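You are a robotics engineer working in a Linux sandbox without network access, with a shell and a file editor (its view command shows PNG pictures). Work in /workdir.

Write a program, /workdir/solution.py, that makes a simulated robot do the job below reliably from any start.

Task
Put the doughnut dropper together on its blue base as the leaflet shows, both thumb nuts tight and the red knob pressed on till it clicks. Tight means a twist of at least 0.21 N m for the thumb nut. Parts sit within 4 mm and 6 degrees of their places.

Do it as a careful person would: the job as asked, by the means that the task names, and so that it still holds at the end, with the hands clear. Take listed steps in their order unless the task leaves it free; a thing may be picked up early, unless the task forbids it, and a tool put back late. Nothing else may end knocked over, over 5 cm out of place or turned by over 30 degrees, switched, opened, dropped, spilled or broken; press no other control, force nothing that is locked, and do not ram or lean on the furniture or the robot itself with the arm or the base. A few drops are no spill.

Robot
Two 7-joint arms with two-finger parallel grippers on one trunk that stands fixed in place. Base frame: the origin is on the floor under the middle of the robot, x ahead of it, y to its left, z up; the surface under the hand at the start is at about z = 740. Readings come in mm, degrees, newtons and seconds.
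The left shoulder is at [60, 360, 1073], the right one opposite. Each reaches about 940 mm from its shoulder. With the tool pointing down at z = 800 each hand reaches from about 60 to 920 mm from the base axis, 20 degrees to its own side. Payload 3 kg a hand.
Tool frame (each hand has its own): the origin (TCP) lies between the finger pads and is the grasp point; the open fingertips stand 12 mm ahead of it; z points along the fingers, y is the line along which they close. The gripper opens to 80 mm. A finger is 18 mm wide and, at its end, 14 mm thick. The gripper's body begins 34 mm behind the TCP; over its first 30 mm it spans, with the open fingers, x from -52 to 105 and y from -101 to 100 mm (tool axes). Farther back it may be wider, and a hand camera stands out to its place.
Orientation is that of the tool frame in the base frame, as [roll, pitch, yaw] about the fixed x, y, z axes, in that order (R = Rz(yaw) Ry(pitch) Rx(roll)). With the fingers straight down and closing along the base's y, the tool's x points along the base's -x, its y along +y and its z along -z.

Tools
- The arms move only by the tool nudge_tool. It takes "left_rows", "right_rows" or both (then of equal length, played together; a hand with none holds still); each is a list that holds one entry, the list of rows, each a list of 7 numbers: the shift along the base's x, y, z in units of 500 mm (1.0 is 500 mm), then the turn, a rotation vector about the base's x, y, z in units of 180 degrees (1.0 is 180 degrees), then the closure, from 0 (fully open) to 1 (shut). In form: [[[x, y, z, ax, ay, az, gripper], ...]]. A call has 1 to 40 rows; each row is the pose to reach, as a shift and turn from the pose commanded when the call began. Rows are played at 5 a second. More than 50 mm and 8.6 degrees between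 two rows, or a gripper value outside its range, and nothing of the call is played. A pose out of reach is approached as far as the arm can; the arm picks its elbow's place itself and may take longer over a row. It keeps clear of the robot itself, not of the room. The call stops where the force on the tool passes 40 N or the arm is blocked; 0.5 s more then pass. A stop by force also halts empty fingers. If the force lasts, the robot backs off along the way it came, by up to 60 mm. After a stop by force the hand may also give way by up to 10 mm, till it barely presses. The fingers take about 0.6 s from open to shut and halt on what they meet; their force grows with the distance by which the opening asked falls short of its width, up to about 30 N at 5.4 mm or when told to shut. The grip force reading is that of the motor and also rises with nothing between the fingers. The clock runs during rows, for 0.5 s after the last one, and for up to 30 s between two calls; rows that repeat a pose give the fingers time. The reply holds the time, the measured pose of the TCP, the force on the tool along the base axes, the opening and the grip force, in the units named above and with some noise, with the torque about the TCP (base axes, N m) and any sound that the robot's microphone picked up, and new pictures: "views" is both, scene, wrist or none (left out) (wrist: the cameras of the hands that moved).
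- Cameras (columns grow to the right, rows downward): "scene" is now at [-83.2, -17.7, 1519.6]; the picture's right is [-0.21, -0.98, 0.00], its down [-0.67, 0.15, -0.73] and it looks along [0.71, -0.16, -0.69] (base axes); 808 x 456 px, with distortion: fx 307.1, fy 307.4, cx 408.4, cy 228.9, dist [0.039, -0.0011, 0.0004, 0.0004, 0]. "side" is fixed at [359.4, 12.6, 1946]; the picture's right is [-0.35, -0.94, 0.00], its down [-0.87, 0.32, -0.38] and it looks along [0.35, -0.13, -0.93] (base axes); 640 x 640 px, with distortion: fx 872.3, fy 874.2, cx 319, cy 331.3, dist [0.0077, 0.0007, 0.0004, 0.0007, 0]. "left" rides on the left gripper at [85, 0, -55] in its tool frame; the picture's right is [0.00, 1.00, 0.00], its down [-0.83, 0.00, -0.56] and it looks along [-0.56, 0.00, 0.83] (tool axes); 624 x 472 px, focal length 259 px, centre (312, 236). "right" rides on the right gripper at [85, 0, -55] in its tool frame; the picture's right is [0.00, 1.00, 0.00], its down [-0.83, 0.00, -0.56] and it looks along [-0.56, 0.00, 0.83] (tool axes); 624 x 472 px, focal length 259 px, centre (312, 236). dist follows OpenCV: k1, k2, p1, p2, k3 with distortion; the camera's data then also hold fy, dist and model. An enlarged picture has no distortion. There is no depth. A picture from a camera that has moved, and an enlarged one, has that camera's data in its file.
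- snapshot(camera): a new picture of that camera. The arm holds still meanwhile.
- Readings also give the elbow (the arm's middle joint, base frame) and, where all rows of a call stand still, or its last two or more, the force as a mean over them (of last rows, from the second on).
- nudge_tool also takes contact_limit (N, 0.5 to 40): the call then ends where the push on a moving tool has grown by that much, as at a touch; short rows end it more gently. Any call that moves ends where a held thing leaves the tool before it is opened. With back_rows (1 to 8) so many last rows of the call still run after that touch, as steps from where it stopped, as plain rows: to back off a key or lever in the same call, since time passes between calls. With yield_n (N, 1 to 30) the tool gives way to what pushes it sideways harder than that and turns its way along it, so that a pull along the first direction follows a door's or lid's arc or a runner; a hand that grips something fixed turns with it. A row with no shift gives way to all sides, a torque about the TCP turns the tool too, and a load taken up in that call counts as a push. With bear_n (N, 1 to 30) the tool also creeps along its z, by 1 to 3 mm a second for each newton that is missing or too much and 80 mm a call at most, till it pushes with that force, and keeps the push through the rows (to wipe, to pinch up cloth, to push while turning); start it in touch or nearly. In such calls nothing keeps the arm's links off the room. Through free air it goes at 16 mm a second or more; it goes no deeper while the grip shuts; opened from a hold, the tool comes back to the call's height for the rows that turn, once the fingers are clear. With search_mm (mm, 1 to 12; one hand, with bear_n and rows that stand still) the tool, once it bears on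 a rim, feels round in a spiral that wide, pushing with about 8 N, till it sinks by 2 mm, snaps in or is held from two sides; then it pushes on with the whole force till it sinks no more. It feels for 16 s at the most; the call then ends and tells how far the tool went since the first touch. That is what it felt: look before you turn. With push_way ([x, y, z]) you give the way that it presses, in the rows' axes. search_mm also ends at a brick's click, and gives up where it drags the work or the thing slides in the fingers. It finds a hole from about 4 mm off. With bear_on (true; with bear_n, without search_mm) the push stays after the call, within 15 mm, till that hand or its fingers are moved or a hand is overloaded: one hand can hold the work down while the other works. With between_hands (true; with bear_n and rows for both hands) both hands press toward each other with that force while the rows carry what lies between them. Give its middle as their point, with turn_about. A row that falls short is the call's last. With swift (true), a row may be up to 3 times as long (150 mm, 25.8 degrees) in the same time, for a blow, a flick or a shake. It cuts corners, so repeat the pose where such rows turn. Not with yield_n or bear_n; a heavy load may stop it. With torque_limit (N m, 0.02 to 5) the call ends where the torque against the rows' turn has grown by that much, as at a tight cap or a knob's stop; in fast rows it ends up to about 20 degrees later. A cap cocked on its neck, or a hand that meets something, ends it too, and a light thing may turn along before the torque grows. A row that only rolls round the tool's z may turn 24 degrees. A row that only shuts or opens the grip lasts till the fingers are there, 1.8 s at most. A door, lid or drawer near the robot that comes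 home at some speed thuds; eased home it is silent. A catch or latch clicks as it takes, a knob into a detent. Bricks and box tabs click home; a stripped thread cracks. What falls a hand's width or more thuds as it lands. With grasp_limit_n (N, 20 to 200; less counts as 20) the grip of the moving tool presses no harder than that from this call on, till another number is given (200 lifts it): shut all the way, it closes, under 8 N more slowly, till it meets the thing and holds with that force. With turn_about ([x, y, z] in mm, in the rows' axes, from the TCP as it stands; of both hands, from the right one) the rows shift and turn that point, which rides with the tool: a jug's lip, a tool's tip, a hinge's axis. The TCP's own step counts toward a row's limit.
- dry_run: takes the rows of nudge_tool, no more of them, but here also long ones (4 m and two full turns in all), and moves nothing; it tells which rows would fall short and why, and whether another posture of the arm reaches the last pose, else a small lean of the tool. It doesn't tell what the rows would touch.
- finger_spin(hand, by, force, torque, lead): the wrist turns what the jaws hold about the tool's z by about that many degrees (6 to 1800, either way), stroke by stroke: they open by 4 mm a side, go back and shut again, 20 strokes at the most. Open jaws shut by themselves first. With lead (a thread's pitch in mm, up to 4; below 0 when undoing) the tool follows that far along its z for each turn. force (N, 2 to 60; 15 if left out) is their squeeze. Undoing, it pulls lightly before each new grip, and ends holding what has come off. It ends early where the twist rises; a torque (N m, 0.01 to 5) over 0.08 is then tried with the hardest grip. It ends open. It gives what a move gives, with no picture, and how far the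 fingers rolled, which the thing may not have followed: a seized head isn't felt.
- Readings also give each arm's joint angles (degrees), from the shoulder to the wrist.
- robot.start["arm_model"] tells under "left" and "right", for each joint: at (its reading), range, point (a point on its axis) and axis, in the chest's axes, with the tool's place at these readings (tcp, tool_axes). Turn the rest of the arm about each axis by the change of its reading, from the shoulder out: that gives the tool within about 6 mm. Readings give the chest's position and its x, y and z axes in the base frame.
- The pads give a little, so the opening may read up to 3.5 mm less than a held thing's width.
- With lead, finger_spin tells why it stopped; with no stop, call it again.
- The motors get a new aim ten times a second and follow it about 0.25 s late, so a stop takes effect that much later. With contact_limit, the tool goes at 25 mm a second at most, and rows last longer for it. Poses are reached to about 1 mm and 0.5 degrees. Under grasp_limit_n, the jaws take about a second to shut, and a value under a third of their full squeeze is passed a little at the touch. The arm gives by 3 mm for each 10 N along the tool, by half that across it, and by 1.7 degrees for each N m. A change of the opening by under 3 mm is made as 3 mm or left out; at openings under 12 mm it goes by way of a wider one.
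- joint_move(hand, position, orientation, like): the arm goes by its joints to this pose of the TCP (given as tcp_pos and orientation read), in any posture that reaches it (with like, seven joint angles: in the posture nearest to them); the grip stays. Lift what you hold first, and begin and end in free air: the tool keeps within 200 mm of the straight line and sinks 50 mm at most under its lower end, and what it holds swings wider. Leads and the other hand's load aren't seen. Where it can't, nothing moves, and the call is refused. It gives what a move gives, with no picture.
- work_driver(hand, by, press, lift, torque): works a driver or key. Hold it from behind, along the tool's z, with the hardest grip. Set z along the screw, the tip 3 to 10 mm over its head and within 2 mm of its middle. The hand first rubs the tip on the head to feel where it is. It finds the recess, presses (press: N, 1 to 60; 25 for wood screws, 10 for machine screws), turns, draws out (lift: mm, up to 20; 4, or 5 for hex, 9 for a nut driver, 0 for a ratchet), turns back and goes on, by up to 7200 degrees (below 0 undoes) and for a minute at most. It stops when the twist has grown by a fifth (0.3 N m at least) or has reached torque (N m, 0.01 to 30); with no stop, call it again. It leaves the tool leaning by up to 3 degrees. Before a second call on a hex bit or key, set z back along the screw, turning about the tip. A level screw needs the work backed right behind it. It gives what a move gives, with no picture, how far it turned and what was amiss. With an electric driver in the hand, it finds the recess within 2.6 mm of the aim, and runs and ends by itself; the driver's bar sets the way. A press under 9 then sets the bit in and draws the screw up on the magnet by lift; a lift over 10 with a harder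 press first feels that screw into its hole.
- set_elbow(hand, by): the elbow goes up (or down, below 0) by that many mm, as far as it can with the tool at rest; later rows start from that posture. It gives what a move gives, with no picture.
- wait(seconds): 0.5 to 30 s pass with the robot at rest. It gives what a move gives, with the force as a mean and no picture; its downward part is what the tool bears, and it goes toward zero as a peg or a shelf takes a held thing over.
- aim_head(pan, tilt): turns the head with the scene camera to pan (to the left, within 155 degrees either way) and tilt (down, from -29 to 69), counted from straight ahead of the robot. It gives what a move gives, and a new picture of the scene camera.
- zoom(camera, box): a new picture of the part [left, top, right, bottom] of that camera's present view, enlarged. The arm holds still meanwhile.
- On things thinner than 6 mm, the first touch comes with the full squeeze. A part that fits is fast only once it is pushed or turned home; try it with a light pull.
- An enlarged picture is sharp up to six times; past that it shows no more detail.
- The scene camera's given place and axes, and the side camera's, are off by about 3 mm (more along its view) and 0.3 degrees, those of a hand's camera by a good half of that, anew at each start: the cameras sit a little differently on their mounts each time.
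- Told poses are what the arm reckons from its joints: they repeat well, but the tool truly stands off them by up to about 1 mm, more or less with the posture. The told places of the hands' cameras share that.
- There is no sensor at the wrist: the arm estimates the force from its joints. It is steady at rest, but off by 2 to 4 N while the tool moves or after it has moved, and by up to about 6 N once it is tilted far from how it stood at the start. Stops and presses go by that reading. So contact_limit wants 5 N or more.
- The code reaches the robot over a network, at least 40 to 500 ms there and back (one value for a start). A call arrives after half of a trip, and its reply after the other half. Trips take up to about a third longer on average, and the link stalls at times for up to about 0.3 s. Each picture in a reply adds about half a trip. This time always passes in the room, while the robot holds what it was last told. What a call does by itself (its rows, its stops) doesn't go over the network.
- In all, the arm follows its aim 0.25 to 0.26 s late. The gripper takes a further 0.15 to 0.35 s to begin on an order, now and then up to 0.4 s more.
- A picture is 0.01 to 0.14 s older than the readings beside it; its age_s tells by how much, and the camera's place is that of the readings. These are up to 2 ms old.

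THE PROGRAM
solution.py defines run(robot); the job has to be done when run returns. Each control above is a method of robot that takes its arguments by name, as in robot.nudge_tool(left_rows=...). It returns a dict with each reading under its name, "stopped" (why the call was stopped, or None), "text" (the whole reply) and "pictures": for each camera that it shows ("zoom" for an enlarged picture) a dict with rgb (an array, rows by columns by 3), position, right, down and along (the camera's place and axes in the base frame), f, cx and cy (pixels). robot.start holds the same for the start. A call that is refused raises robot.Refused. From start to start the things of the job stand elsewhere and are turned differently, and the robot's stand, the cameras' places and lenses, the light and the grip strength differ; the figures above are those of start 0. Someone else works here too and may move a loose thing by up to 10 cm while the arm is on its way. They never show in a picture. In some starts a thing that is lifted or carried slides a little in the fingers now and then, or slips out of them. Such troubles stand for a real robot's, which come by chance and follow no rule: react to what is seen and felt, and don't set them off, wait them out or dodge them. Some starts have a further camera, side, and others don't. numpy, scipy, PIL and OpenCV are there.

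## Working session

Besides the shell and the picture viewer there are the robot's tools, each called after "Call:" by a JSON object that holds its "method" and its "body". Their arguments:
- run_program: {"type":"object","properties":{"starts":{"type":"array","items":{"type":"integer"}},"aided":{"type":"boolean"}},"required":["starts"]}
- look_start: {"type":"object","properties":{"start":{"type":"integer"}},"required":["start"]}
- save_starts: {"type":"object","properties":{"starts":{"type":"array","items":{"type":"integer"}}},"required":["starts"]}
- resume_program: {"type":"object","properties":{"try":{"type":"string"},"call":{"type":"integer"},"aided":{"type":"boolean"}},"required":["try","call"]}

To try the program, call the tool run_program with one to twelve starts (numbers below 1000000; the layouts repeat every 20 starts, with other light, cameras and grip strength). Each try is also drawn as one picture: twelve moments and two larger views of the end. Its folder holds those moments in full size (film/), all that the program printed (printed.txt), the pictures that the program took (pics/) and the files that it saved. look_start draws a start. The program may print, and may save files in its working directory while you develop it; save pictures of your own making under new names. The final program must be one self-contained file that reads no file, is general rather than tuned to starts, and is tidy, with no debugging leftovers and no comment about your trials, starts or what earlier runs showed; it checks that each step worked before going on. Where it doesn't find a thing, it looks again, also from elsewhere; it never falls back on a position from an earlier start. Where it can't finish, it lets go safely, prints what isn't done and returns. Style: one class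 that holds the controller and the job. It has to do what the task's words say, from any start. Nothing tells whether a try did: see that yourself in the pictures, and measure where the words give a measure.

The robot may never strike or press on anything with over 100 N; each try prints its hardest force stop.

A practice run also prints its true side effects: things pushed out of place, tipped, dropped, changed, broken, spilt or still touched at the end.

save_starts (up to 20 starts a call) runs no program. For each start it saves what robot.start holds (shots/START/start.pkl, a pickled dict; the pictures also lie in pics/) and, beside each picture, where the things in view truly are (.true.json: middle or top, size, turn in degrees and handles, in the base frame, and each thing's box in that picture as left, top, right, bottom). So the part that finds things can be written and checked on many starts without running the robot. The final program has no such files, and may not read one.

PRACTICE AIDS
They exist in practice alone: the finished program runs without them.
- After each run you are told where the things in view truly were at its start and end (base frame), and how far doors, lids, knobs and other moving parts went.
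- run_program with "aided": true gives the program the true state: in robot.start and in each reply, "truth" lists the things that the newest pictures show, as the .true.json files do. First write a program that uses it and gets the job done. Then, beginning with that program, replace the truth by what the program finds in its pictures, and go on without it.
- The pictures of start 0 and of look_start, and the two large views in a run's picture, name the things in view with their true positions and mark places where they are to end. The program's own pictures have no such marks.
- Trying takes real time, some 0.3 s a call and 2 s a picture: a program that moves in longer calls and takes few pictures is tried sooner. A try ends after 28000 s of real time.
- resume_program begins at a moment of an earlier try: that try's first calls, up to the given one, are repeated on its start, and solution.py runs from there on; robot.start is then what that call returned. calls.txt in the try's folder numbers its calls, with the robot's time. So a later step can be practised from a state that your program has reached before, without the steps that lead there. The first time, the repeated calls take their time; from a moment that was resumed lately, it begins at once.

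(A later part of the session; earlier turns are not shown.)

Call:
{"method": "run_program", "body": {"starts": [432,433,434,435,436,437,438,439,440,441,442,443]}}

```text
start 432: the program ran to its end; ended at 1328 s after 500 calls; force stops 0; side effects: none; picture: runs/051_start432/film.png
truly, at the start (base frame, mm): dropper base middle [765.0, -124.0, 807.0], turned -91.0 degrees; drip pan middle [718.0, 167.0, 764.0], turned -91.0 degrees; bridge plate middle [704.0, -378.0, 770.0], turned -91.0 degrees; forming sleeve middle [798.0, -294.0, 774.0], turned -91.0 degrees; batter hopper middle [843.0, 130.0, 795.0], turned -91.0 degrees; dropper plunger middle [821.0, -450.0, 839.0], turned -1.0 degrees; spacer tube middle [757.0, 31.0, 787.0], turned -91.0 degrees; spacer tube middle [817.0, 30.0, 787.0], turned -91.0 degrees; plunger knob middle [797.0, -374.0, 766.0], turned 179.0 degrees; thumb nut middle [692.0, 77.0, 760.0], turned 179.0 degrees; thumb nut middle [692.0, 17.0, 760.0], turned 179.0 degrees; doughnut dropper board middle [825.0, -125.0, 762.0], turned -91.0 degrees
truly, at the end (base frame, mm): dropper base middle [764.0, -124.0, 807.0], turned -91.0 degrees; drip pan middle [765.0, -125.0, 779.0], turned -55.0 degrees; bridge plate middle [764.0, -124.0, 841.0], turned -91.0 degrees; forming sleeve middle [764.0, -124.0, 834.0], turned -47.0 degrees; batter hopper middle [764.0, -124.0, 887.0], turned -62.0 degrees; dropper plunger middle [764.0, -123.0, 898.0], turned 90.0 degrees; spacer tube middle [763.0, -204.0, 802.0], turned -123.0 degrees; spacer tube middle [766.0, -44.0, 802.0], turned -167.0 degrees; plunger knob middle [765.0, -123.0, 989.0], turned -150.0 degrees; thumb nut middle [766.0, -44.0,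 853.0], turned 154.0 degrees; thumb nut middle [763.0, -204.0, 853.0], turned 95.0 degrees
Trouble in the task to fit the drip pan: the fingers didn't close on it as they should.
The dropper is put together.

start 433: the program ran to its end; ended at 1182 s after 414 calls; force stops 0; side effects: none; picture: runs/051_start433/film.png
truly, at the start (base frame, mm): dropper base middle [771.0, -122.0, 807.0], turned -90.0 degrees; drip pan middle [723.0, 169.0, 764.0], turned -90.0 degrees; bridge plate middle [712.0, -376.0, 770.0], turned -90.0 degrees; forming sleeve middle [806.0, -292.0, 774.0], turned -90.0 degrees; batter hopper middle [848.0, 133.0, 795.0], turned -90.0 degrees; dropper plunger middle [830.0, -447.0, 839.0], turned 0.0 degrees; spacer tube middle [762.0, 33.0, 787.0], turned -90.0 degrees; spacer tube middle [822.0, 33.0, 787.0], turned -90.0 degrees; plunger knob middle [805.0, -372.0, 766.0], turned 180.0 degrees; thumb nut middle [697.0, 79.0, 760.0], turned 180.0 degrees; thumb nut middle [697.0, 19.0, 760.0], turned 180.0 degrees; doughnut dropper board middle [831.0, -122.0, 762.0], turned -90.0 degrees
truly, at the end (base frame, mm): dropper base middle [771.0, -122.0, 807.0], turned -90.0 degrees; drip pan middle [771.0, -122.0, 779.0], turned -135.0 degrees; bridge plate middle [770.0, -122.0, 841.0], turned -90.0 degrees; forming sleeve middle [771.0, -121.0, 834.0], turned -45.0 degrees; batter hopper middle [771.0, -122.0, 887.0], turned -78.0 degrees; dropper plunger middle [771.0, -122.0, 898.0], turned 90.0 degrees; spacer tube middle [771.0, -202.0, 802.0], turned -132.0 degrees; spacer tube middle [771.0, -42.0, 802.0], turned -151.0 degrees; plunger knob middle [771.0, -122.0, 989.0], turned -147.0 degrees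; thumb nut middle [771.0, -42.0, 853.0], turned 159.0 degrees; thumb nut middle [770.0, -202.0, 853.0], turned 96.0 degrees
The dropper is put together.

start 434: the program ran to its end; ended at 1371 s after 468 calls; force stops 0; side effects: none; picture: runs/051_start434/film.png
truly, at the start (base frame, mm): dropper base middle [746.0, -122.0, 807.0], turned -91.0 degrees; drip pan middle [702.0, 169.0, 764.0], turned -91.0 degrees; bridge plate middle [682.0, -376.0, 770.0], turned -91.0 degrees; forming sleeve middle [777.0, -292.0, 774.0], turned -91.0 degrees; batter hopper middle [826.0, 132.0, 795.0], turned -91.0 degrees; dropper plunger middle [799.0, -448.0, 839.0], turned -1.0 degrees; spacer tube middle [739.0, 33.0, 787.0], turned -91.0 degrees; spacer tube middle [799.0, 32.0, 787.0], turned -91.0 degrees; plunger knob middle [776.0, -372.0, 766.0], turned 179.0 degrees; thumb nut middle [675.0, 80.0, 760.0], turned 179.0 degrees; thumb nut middle [674.0, 20.0, 760.0], turned 179.0 degrees; doughnut dropper board middle [806.0, -123.0, 762.0], turned -91.0 degrees
truly, at the end (base frame, mm): dropper base middle [745.0, -122.0, 807.0], turned -91.0 degrees; drip pan middle [745.0, -122.0, 779.0], turned -150.0 degrees; bridge plate middle [745.0, -121.0, 841.0], turned -92.0 degrees; forming sleeve middle [745.0, -121.0, 834.0], turned -33.0 degrees; batter hopper middle [746.0, -122.0, 887.0], turned -64.0 degrees; dropper plunger middle [746.0, -121.0, 898.0], turned 89.0 degrees; spacer tube middle [743.0, -202.0, 802.0], turned -108.0 degrees; spacer tube middle [747.0, -42.0, 802.0], turned -160.0 degrees; plunger knob middle [746.0, -121.0, 989.0], turned -152.0 degrees; thumb nut middle [747.0, -42.0, 853.0], turned 138.0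 degrees; thumb nut middle [743.0, -202.0, 853.0], turned 94.0 degrees
truly, parts that move: pedal bin lid turns from 0 (shut) to 94 (open) degrees: -0 at the start, -0 to -0 on the way, -0 at the end
Trouble in the task to fit the bridge plate: it slipped out of the fingers.
The dropper is put together.

start 435: the program ran to its end; ended at 1796 s after 638 calls; force stops 0; side effects: none; picture: runs/051_start435/film.png
truly, at the start (base frame, mm): dropper base middle [762.0, -127.0, 807.0], turned -91.0 degrees; drip pan middle [716.0, 164.0, 764.0], turned -91.0 degrees; bridge plate middle [701.0, -381.0, 770.0], turned -91.0 degrees; forming sleeve middle [795.0, -297.0, 774.0], turned -91.0 degrees; batter hopper middle [841.0, 127.0, 795.0], turned -91.0 degrees; dropper plunger middle [818.0, -453.0, 839.0], turned -1.0 degrees; spacer tube middle [754.0, 28.0, 787.0], turned -91.0 degrees; spacer tube middle [814.0, 27.0, 787.0], turned -91.0 degrees; plunger knob middle [794.0, -377.0, 766.0], turned 179.0 degrees; thumb nut middle [690.0, 74.0, 760.0], turned 179.0 degrees; thumb nut middle [689.0, 14.0, 760.0], turned 179.0 degrees; doughnut dropper board middle [822.0, -128.0, 762.0], turned -91.0 degrees
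truly, at the end (base frame, mm): dropper base middle [762.0, -127.0, 807.0], turned -91.0 degrees; drip pan middle [762.0, -128.0, 779.0], turned -120.0 degrees; bridge plate middle [761.0, -127.0, 841.0], turned -91.0 degrees; forming sleeve middle [761.0, -127.0, 834.0], turned -135.0 degrees; batter hopper middle [761.0, -127.0, 887.0], turned -20.0 degrees; dropper plunger middle [762.0, -126.0, 898.0], turned 89.0 degrees; spacer tube middle [761.0, -207.0, 802.0], turned -128.0 degrees; spacer tube middle [763.0, -47.0, 802.0], turned -153.0 degrees; plunger knob middle [762.0, -126.0, 989.0], turned -166.0 degrees; thumb nut middle [763.0, -47.0, 853.0], turned 155.0 degrees; thumb nut middle [761.0, -207.0, 853.0], turned -169.0 degrees
Trouble in the task to fit the spacer tube: it slipped out of the fingers.
Trouble in the task to fit the forming sleeve: it slipped out of the fingers.
Trouble in the task to fit the batter hopper: it slipped out of the fingers.
Trouble in the task to fit the batter hopper: the fingers didn't close on it as they should.
Trouble in the task to fit the batter hopper: no hand can bring it on from where it is.
The dropper is put together.

start 436: the program ran to its end; ended at 1200 s after 405 calls; force stops 0; side effects: none; picture: runs/051_start436/film.png
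truly, at the start (base frame, mm): dropper base middle [748.0, -121.0, 807.0], turned -89.0 degrees; drip pan middle [691.0, 168.0, 764.0], turned -89.0 degrees; bridge plate middle [697.0, -377.0, 770.0], turned -89.0 degrees; forming sleeve middle [788.0, -290.0, 774.0], turned -89.0 degrees; batter hopper middle [817.0, 136.0, 795.0], turned -89.0 degrees; dropper plunger middle [817.0, -444.0, 839.0], turned 1.0 degrees; spacer tube middle [734.0, 34.0, 787.0], turned -89.0 degrees; spacer tube middle [794.0, 36.0, 787.0], turned -89.0 degrees; plunger knob middle [790.0, -370.0, 766.0], turned -179.0 degrees; thumb nut middle [668.0, 77.0, 760.0], turned -179.0 degrees; thumb nut middle [670.0, 17.0, 760.0], turned -179.0 degrees
truly, at the end (base frame, mm): dropper base middle [748.0, -121.0, 807.0], turned -89.0 degrees; drip pan middle [749.0, -121.0, 779.0], turned -149.0 degrees; bridge plate middle [749.0, -121.0, 841.0], turned -88.0 degrees; forming sleeve middle [748.0, -121.0, 834.0], turned -43.0 degrees; batter hopper middle [749.0, -122.0, 887.0], turned -59.0 degrees; dropper plunger middle [747.0, -121.0, 898.0], turned 90.0 degrees; spacer tube middle [750.0, -201.0, 802.0], turned -102.0 degrees; spacer tube middle [746.0, -41.0, 802.0], turned -147.0 degrees; plunger knob middle [747.0, -121.0, 989.0], turned -163.0 degrees; thumb nut middle [746.0, -41.0, 853.0], turned 159.0 degrees; thumb nut middle [750.0, -201.0, 853.0], turned 102.0 degrees
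The dropper is put together.

start 437: the program ran to its end; ended at 1314 s after 439 calls; force stops 0; side effects: none; picture: runs/051_start437/film.png
truly, at the start (base frame, mm): dropper base middle [766.0, -122.0, 807.0], turned -91.0 degrees; drip pan middle [720.0, 168.0, 764.0], turned -91.0 degrees; bridge plate middle [706.0, -377.0, 770.0], turned -91.0 degrees; forming sleeve middle [800.0, -293.0, 774.0], turned -91.0 degrees; batter hopper middle [844.0, 132.0, 795.0], turned -91.0 degrees; dropper plunger middle [823.0, -448.0, 839.0], turned -1.0 degrees; spacer tube middle [758.0, 33.0, 787.0], turned -91.0 degrees; spacer tube middle [818.0, 32.0, 787.0], turned -91.0 degrees; plunger knob middle [799.0, -373.0, 766.0], turned 179.0 degrees; thumb nut middle [694.0, 78.0, 760.0], turned 179.0 degrees; thumb nut middle [693.0, 18.0, 760.0], turned 179.0 degrees
truly, at the end (base frame, mm): dropper base middle [766.0, -123.0, 807.0], turned -91.0 degrees; drip pan middle [766.0, -123.0, 779.0], turned -137.0 degrees; bridge plate middle [767.0, -123.0, 841.0], turned -90.0 degrees; forming sleeve middle [767.0, -124.0, 834.0], turned -120.0 degrees; batter hopper middle [767.0, -124.0, 887.0], turned -61.0 degrees; dropper plunger middle [766.0, -124.0, 898.0], turned 90.0 degrees; spacer tube middle [766.0, -203.0, 802.0], turned -129.0 degrees; spacer tube middle [767.0, -42.0, 802.0], turned -157.0 degrees; plunger knob middle [766.0, -124.0, 989.0], turned -151.0 degrees; thumb nut middle [767.0, -43.0, 853.0], turned 156.0 degrees; thumb nut middle [765.0, -203.0, 853.0], turned 99.0 degrees
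The dropper is put together.

start 438: the program ran to its end; ended at 1285 s after 447 calls; force stops 0; side effects: none; picture: runs/051_start438/film.png
truly, at the start (base frame, mm): dropper base middle [770.0, -118.0, 807.0], turned -90.0 degrees; drip pan middle [720.0, 172.0, 764.0], turned -90.0 degrees; bridge plate middle [712.0, -373.0, 770.0], turned -90.0 degrees; forming sleeve middle [805.0, -288.0, 774.0], turned -90.0 degrees; batter hopper middle [845.0, 137.0, 795.0], turned -90.0 degrees; dropper plunger middle [830.0, -443.0, 839.0], turned 0.0 degrees; spacer tube middle [760.0, 37.0, 787.0], turned -90.0 degrees; spacer tube middle [820.0, 37.0, 787.0], turned -90.0 degrees; plunger knob middle [805.0, -368.0, 766.0], turned -180.0 degrees; thumb nut middle [695.0, 82.0, 760.0], turned -180.0 degrees; thumb nut middle [695.0, 22.0, 760.0], turned -180.0 degrees; doughnut dropper board middle [830.0, -118.0, 762.0], turned -90.0 degrees
truly, at the end (base frame, mm): dropper base middle [769.0, -118.0, 807.0], turned -90.0 degrees; drip pan middle [770.0, -118.0, 779.0], turned -135.0 degrees; bridge plate middle [770.0, -117.0, 841.0], turned -90.0 degrees; forming sleeve middle [770.0, -118.0, 834.0], turned -45.0 degrees; batter hopper middle [770.0, -118.0, 887.0], turned -60.0 degrees; dropper plunger middle [769.0, -117.0, 898.0], turned 90.0 degrees; spacer tube middle [769.0, -198.0, 802.0], turned -121.0 degrees; spacer tube middle [769.0, -37.0, 802.0], turned -165.0 degrees; plunger knob middle [769.0, -117.0, 989.0], turned -150.0 degrees; thumb nut middle [769.0, -38.0, 853.0], turned 156.0 degrees; thumb nut middle [769.0, -198.0, 853.0], turned 94.0 degrees
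Trouble in the task to fit the thumb nut: it slipped out of the fingers.
The dropper is put together.

start 439: the program ran to its end; ended at 1242 s after 412 calls; force stops 0; side effects: none; picture: runs/051_start439/film.png
truly, at the start (base frame, mm): dropper base middle [770.0, -118.0, 807.0], turned -90.0 degrees; drip pan middle [720.0, 172.0, 764.0], turned -90.0 degrees; bridge plate middle [712.0, -373.0, 770.0], turned -90.0 degrees; forming sleeve middle [805.0, -288.0, 774.0], turned -90.0 degrees; batter hopper middle [845.0, 137.0, 795.0], turned -90.0 degrees; dropper plunger middle [830.0, -443.0, 839.0], turned 0.0 degrees; spacer tube middle [760.0, 37.0, 787.0], turned -90.0 degrees; spacer tube middle [820.0, 37.0, 787.0], turned -90.0 degrees; plunger knob middle [805.0, -368.0, 766.0], turned 180.0 degrees; thumb nut middle [695.0, 82.0, 760.0], turned -180.0 degrees; thumb nut middle [695.0, 22.0, 760.0], turned -180.0 degrees
truly, at the end (base frame, mm): dropper base middle [769.0, -118.0, 807.0], turned -90.0 degrees; drip pan middle [769.0, -119.0, 779.0], turned -135.0 degrees; bridge plate middle [769.0, -118.0, 841.0], turned -90.0 degrees; forming sleeve middle [769.0, -119.0, 834.0], turned -45.0 degrees; batter hopper middle [769.0, -119.0, 887.0], turned -58.0 degrees; dropper plunger middle [770.0, -118.0, 898.0], turned 90.0 degrees; spacer tube middle [769.0, -198.0, 802.0], turned -120.0 degrees; spacer tube middle [770.0, -39.0, 802.0], turned -159.0 degrees; plunger knob middle [770.0, -118.0, 989.0], turned -162.0 degrees; thumb nut middle [769.0, -38.0, 853.0], turned 157.0 degrees; thumb nut middle [769.0, -198.0, 853.0], turned 96.0 degrees
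The dropper is put together.

start 440: the program ran to its end; ended at 1313 s after 456 calls; force stops 0; side effects: none; picture: runs/051_start440/film.png
truly, at the start (base frame, mm): dropper base middle [746.0, -129.0, 807.0], turned -89.0 degrees; drip pan middle [693.0, 160.0, 764.0], turned -89.0 degrees; bridge plate middle [691.0, -385.0, 770.0], turned -89.0 degrees; forming sleeve middle [783.0, -299.0, 774.0], turned -89.0 degrees; batter hopper middle [818.0, 126.0, 795.0], turned -89.0 degrees; dropper plunger middle [810.0, -454.0, 839.0], turned 1.0 degrees; spacer tube middle [734.0, 25.0, 787.0], turned -89.0 degrees; spacer tube middle [794.0, 26.0, 787.0], turned -89.0 degrees; plunger knob middle [784.0, -379.0, 766.0], turned -179.0 degrees; thumb nut middle [669.0, 70.0, 760.0], turned -179.0 degrees; thumb nut middle [670.0, 10.0, 760.0], turned -179.0 degrees
truly, at the end (base frame, mm): dropper base middle [746.0, -129.0, 807.0], turned -89.0 degrees; drip pan middle [747.0, -129.0, 779.0], turned -149.0 degrees; bridge plate middle [746.0, -130.0, 841.0], turned -89.0 degrees; forming sleeve middle [747.0, -130.0, 834.0], turned -43.0 degrees; batter hopper middle [747.0, -130.0, 887.0], turned -59.0 degrees; dropper plunger middle [746.0, -129.0, 898.0], turned 91.0 degrees; spacer tube middle [747.0, -209.0, 802.0], turned -103.0 degrees; spacer tube middle [744.0, -49.0, 802.0], turned -149.0 degrees; plunger knob middle [746.0, -129.0, 989.0], turned -164.0 degrees; thumb nut middle [745.0, -49.0, 853.0], turned 158.0 degrees; thumb nut middle [747.0, -209.0, 853.0], turned -170.0 degrees
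The dropper is put together.

start 441: the program ran to its end; ended at 1201 s after 405 calls; force stops 0; side effects: none; picture: runs/051_start441/film.png
truly, at the start (base frame, mm): dropper base middle [762.0, -128.0, 807.0], turned -89.0 degrees; drip pan middle [709.0, 162.0, 764.0], turned -89.0 degrees; bridge plate middle [706.0, -383.0, 770.0], turned -89.0 degrees; forming sleeve middle [798.0, -297.0, 774.0], turned -89.0 degrees; batter hopper middle [834.0, 128.0, 795.0], turned -89.0 degrees; dropper plunger middle [825.0, -452.0, 839.0], turned 1.0 degrees; spacer tube middle [750.0, 27.0, 787.0], turned -89.0 degrees; spacer tube middle [810.0, 28.0, 787.0], turned -89.0 degrees; plunger knob middle [799.0, -377.0, 766.0], turned -179.0 degrees; thumb nut middle [685.0, 72.0, 760.0], turned -179.0 degrees; thumb nut middle [685.0, 12.0, 760.0], turned -179.0 degrees
truly, at the end (base frame, mm): dropper base middle [761.0, -128.0, 807.0], turned -89.0 degrees; drip pan middle [761.0, -127.0, 779.0], turned -117.0 degrees; bridge plate middle [761.0, -128.0, 841.0], turned -89.0 degrees; forming sleeve middle [761.0, -128.0, 834.0], turned -43.0 degrees; batter hopper middle [761.0, -129.0, 887.0], turned -59.0 degrees; dropper plunger middle [762.0, -129.0, 898.0], turned 91.0 degrees; spacer tube middle [762.0, -208.0, 802.0], turned -119.0 degrees; spacer tube middle [760.0, -48.0, 802.0], turned -135.0 degrees; plunger knob middle [762.0, -129.0, 989.0], turned -163.0 degrees; thumb nut middle [760.0, -48.0, 853.0], turned 158.0 degrees; thumb nut middle [762.0, -208.0, 853.0], turned -173.0 degrees
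The dropper is put together.

start 442: the program ran to its end; ended at 1152 s after 441 calls; force stops 0; side effects: none; picture: runs/051_start442/film.png
truly, at the start (base frame, mm): dropper base middle [745.0, -222.0, 807.0], turned -92.0 degrees; drip pan middle [708.0, 70.0, 764.0], turned -92.0 degrees; bridge plate middle [677.0, -474.0, 770.0], turned -92.0 degrees; forming sleeve middle [773.0, -393.0, 774.0], turned -92.0 degrees; batter hopper middle [831.0, 30.0, 795.0], turned -92.0 degrees; dropper plunger middle [791.0, -549.0, 839.0], turned -2.0 degrees; spacer tube middle [742.0, -67.0, 787.0], turned -92.0 degrees; spacer tube middle [802.0, -69.0, 787.0], turned -92.0 degrees; plunger knob middle [770.0, -473.0, 766.0], turned 178.0 degrees; thumb nut middle [679.0, -19.0, 760.0], turned 178.0 degrees; thumb nut middle [676.0, -79.0, 760.0], turned 178.0 degrees
truly, at the end (base frame, mm): dropper base middle [745.0, -222.0, 807.0], turned -93.0 degrees; drip pan middle [747.0, -223.0, 779.0], turned -95.0 degrees; bridge plate middle [745.0, -223.0, 841.0], turned -93.0 degrees; forming sleeve middle [746.0, -223.0, 834.0], turned 70.0 degrees; batter hopper middle [746.0, -223.0, 887.0], turned 161.0 degrees; dropper plunger middle [745.0, -222.0, 898.0], turned 87.0 degrees; spacer tube middle [742.0, -302.0, 802.0], turned -110.0 degrees; spacer tube middle [749.0, -142.0, 802.0], turned -95.0 degrees; plunger knob middle [745.0, -222.0, 989.0], turned -156.0 degrees; thumb nut middle [749.0, -142.0, 853.0], turned 138.0 degrees; thumb nut middle [742.0, -302.0, 853.0], turned -178.0 degrees
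truly, parts that move: pedal bin lid turns from 0 (shut) to 94 (open) degrees: -0 at the start, -0 to -0 on the way, -0 at the end
The dropper is put together.

start 443: the program ran to its end; ended at 1177 s after 444 calls; force stops 0; side effects: none; picture: runs/051_start443/film.png
truly, at the start (base frame, mm): dropper base middle [772.0, -133.0, 807.0], turned -89.0 degrees; drip pan middle [717.0, 156.0, 764.0], turned -89.0 degrees; bridge plate middle [719.0, -389.0, 770.0], turned -89.0 degrees; forming sleeve middle [810.0, -302.0, 774.0], turned -89.0 degrees; batter hopper middle [843.0, 123.0, 795.0], turned -89.0 degrees; dropper plunger middle [838.0, -457.0, 839.0], turned 1.0 degrees; spacer tube middle [760.0, 22.0, 787.0], turned -89.0 degrees; spacer tube middle [820.0, 23.0, 787.0], turned -89.0 degrees; plunger knob middle [812.0, -382.0, 766.0], turned -179.0 degrees; thumb nut middle [694.0, 66.0, 760.0], turned -179.0 degrees; thumb nut middle [695.0, 6.0, 760.0], turned -179.0 degrees
truly, at the end (base frame, mm): dropper base middle [772.0, -133.0, 807.0], turned -89.0 degrees; drip pan middle [772.0, -133.0, 779.0], turned -114.0 degrees; bridge plate middle [772.0, -134.0, 841.0], turned -89.0 degrees; forming sleeve middle [772.0, -134.0, 834.0], turned -43.0 degrees; batter hopper middle [772.0, -135.0, 887.0], turned -138.0 degrees; dropper plunger middle [772.0, -134.0, 898.0], turned 91.0 degrees; spacer tube middle [773.0, -214.0, 802.0], turned -120.0 degrees; spacer tube middle [771.0, -54.0, 802.0], turned -49.0 degrees; plunger knob middle [772.0, -134.0, 989.0], turned -167.0 degrees; thumb nut middle [770.0, -53.0, 853.0], turned 158.0 degrees; thumb nut middle [773.0, -213.0, 853.0], turned -172.0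 degrees
Trouble in the task to fit the batter hopper: it slipped out of the fingers.
The dropper is put together.
```

```bash
cd /workdir; cmp solution.py tmp/solution_v51.py && echo same; ls runs/051_start435; grep -n "finger_spin" runs/051_start433/calls.txt | cut -c1-260; grep -n "open(\|pickle\|truth\|import " solution.py; grep -n "#" solution.py | cut -c1-140
```

```text
same
calls.txt
film
film.png
pics
printed.txt
solution.py
193:193 460.7 s finger_spin
205:205 543.1 s finger_spin
216:216 575.3 s finger_spin
217:217 588.0 s finger_spin
218:218 601.1 s finger_spin
219:219 613.9 s finger_spin
259:259 763.2 s finger_spin
271:271 846.9 s finger_spin
283:283 880.5 s finger_spin
284:284 893.4 s finger_spin
285:285 906.3 s finger_spin
7:import re
8:from contextlib import suppress
9:from functools import cache, partial
10:from types import SimpleNamespace as Record
12:import cv2
13:import numpy as np
14:from scipy.spatial.transform import Rotation
17:# ---------------------------------------------------------------------------------------- poses
90:# --------------------------------------------------------------------------------------- solids
91:# A solid has depth(points), positive inside it; edges(eye, gap), the points and directions of the
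92:# lines that it may show to an eye; and skin(gap), points all over its surface.
210:# ----------------------------------------------------------------------------------------- hand
220:BACK = shift(z=-25)   # the last stretch to a grip goes along the fingers
272:# ------------------------------------------------------------------------------------------ kit
273:# A part's frame has its origin in the middle of the foot and z up; long parts lie along y.
304:BASE.skin = np.vstack([BASE.skin, block((-53, 53), (-103, 103), (13.3, PLATE_TOP)).skin(1.5)])   # the plate's top
372:# --------------------------------------------------------------------------------------- vision
373:# A view is a picture with its camera's pose (x right, y down, z along the view) and the things
374:# that moved with the camera and block a part of it: the fingers and what they hold.
648:# ------------------------------------------------------------------------------------------ arm
650:SWIVEL = -15      # the third joint's angle at work, which keeps the elbow in and off walls beside the robot
651:WRIST_BEND = 65   # a wrist that rolls far is kept bent by so much, or else the elbow swings in its stead
726:# ------------------------------------------------------------------------------------ clearance
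756:# ------------------------------------------------------------------------------------------ job
759:READY = 590, 90, 0    # high poses of a hand
761:SEEN = 0.45           # support from which a thing counts as seen
762:HOVER = 35            # height over its entry at which a part is lined up with its seat
763:LET_FALL = 20         # greatest height from which a part is let go over a free spot
764:STAGE_COST = 3        # how awkward it is to put a part down on the way; a tool that leans by 30 degrees counts 1
765:SEAT_WEIGHT = 1.5     # awkwardness counts so much more at a part's seat
766:TWISTS = [0.3] * 5 + [0.27] * 2 + [0.25] * 2   # N m asked of the wrist in turn; 0.21 counts as tight
767:PATCH = model(block((-130, 130), (-130, 130), (3, 4)), gap=20)   # what one look covers in a search
794:    # ---- the robot
920:    # ---- getting about
1066:    # ---- finding things
1324:    # ---- choosing grips
1473:    # ---- handling
1632:    # ---- the job
```

View /workdir/runs/051_start435/film.png

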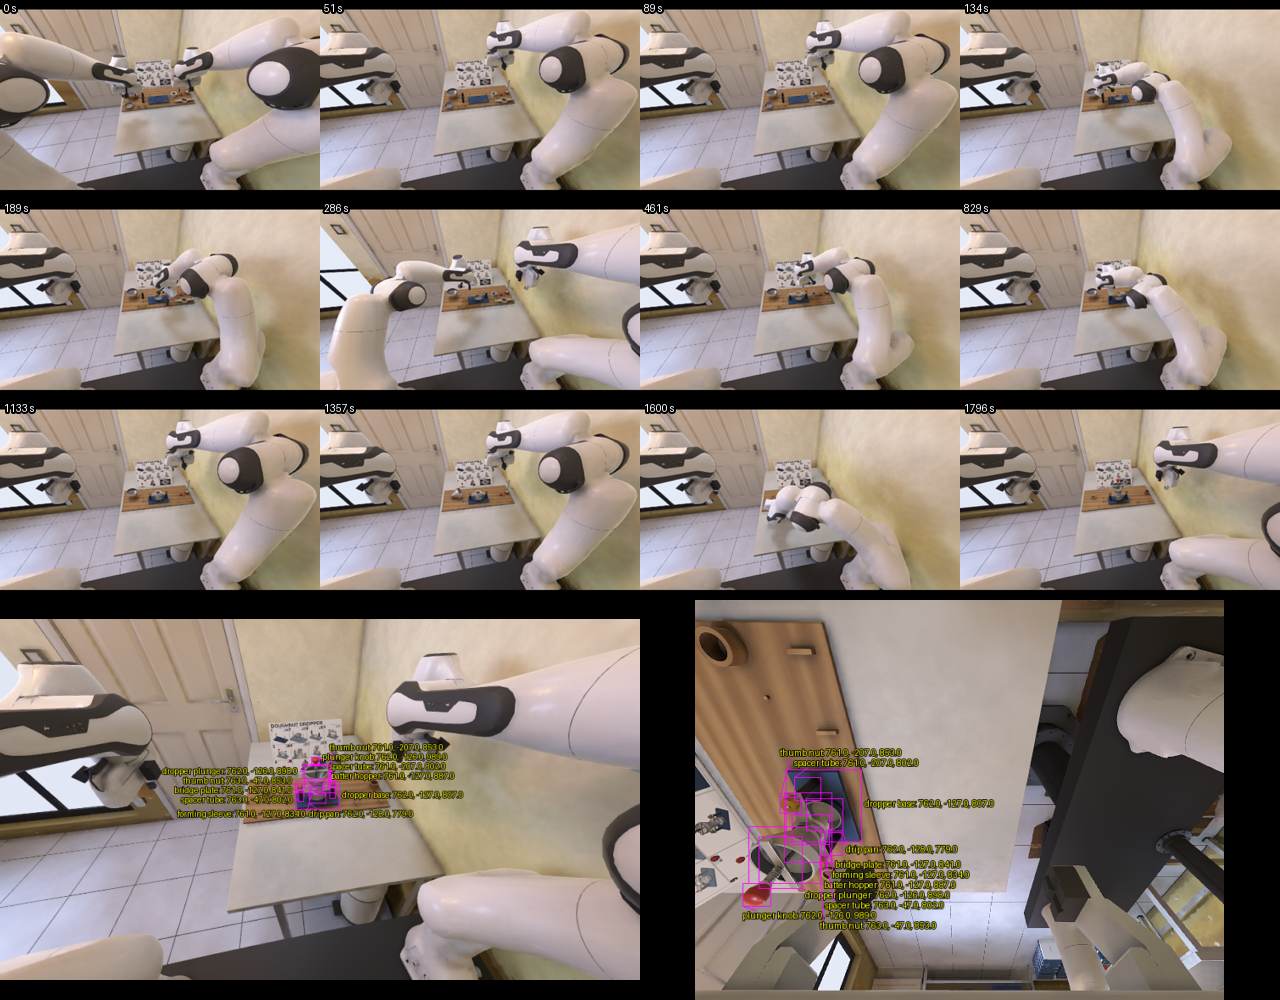

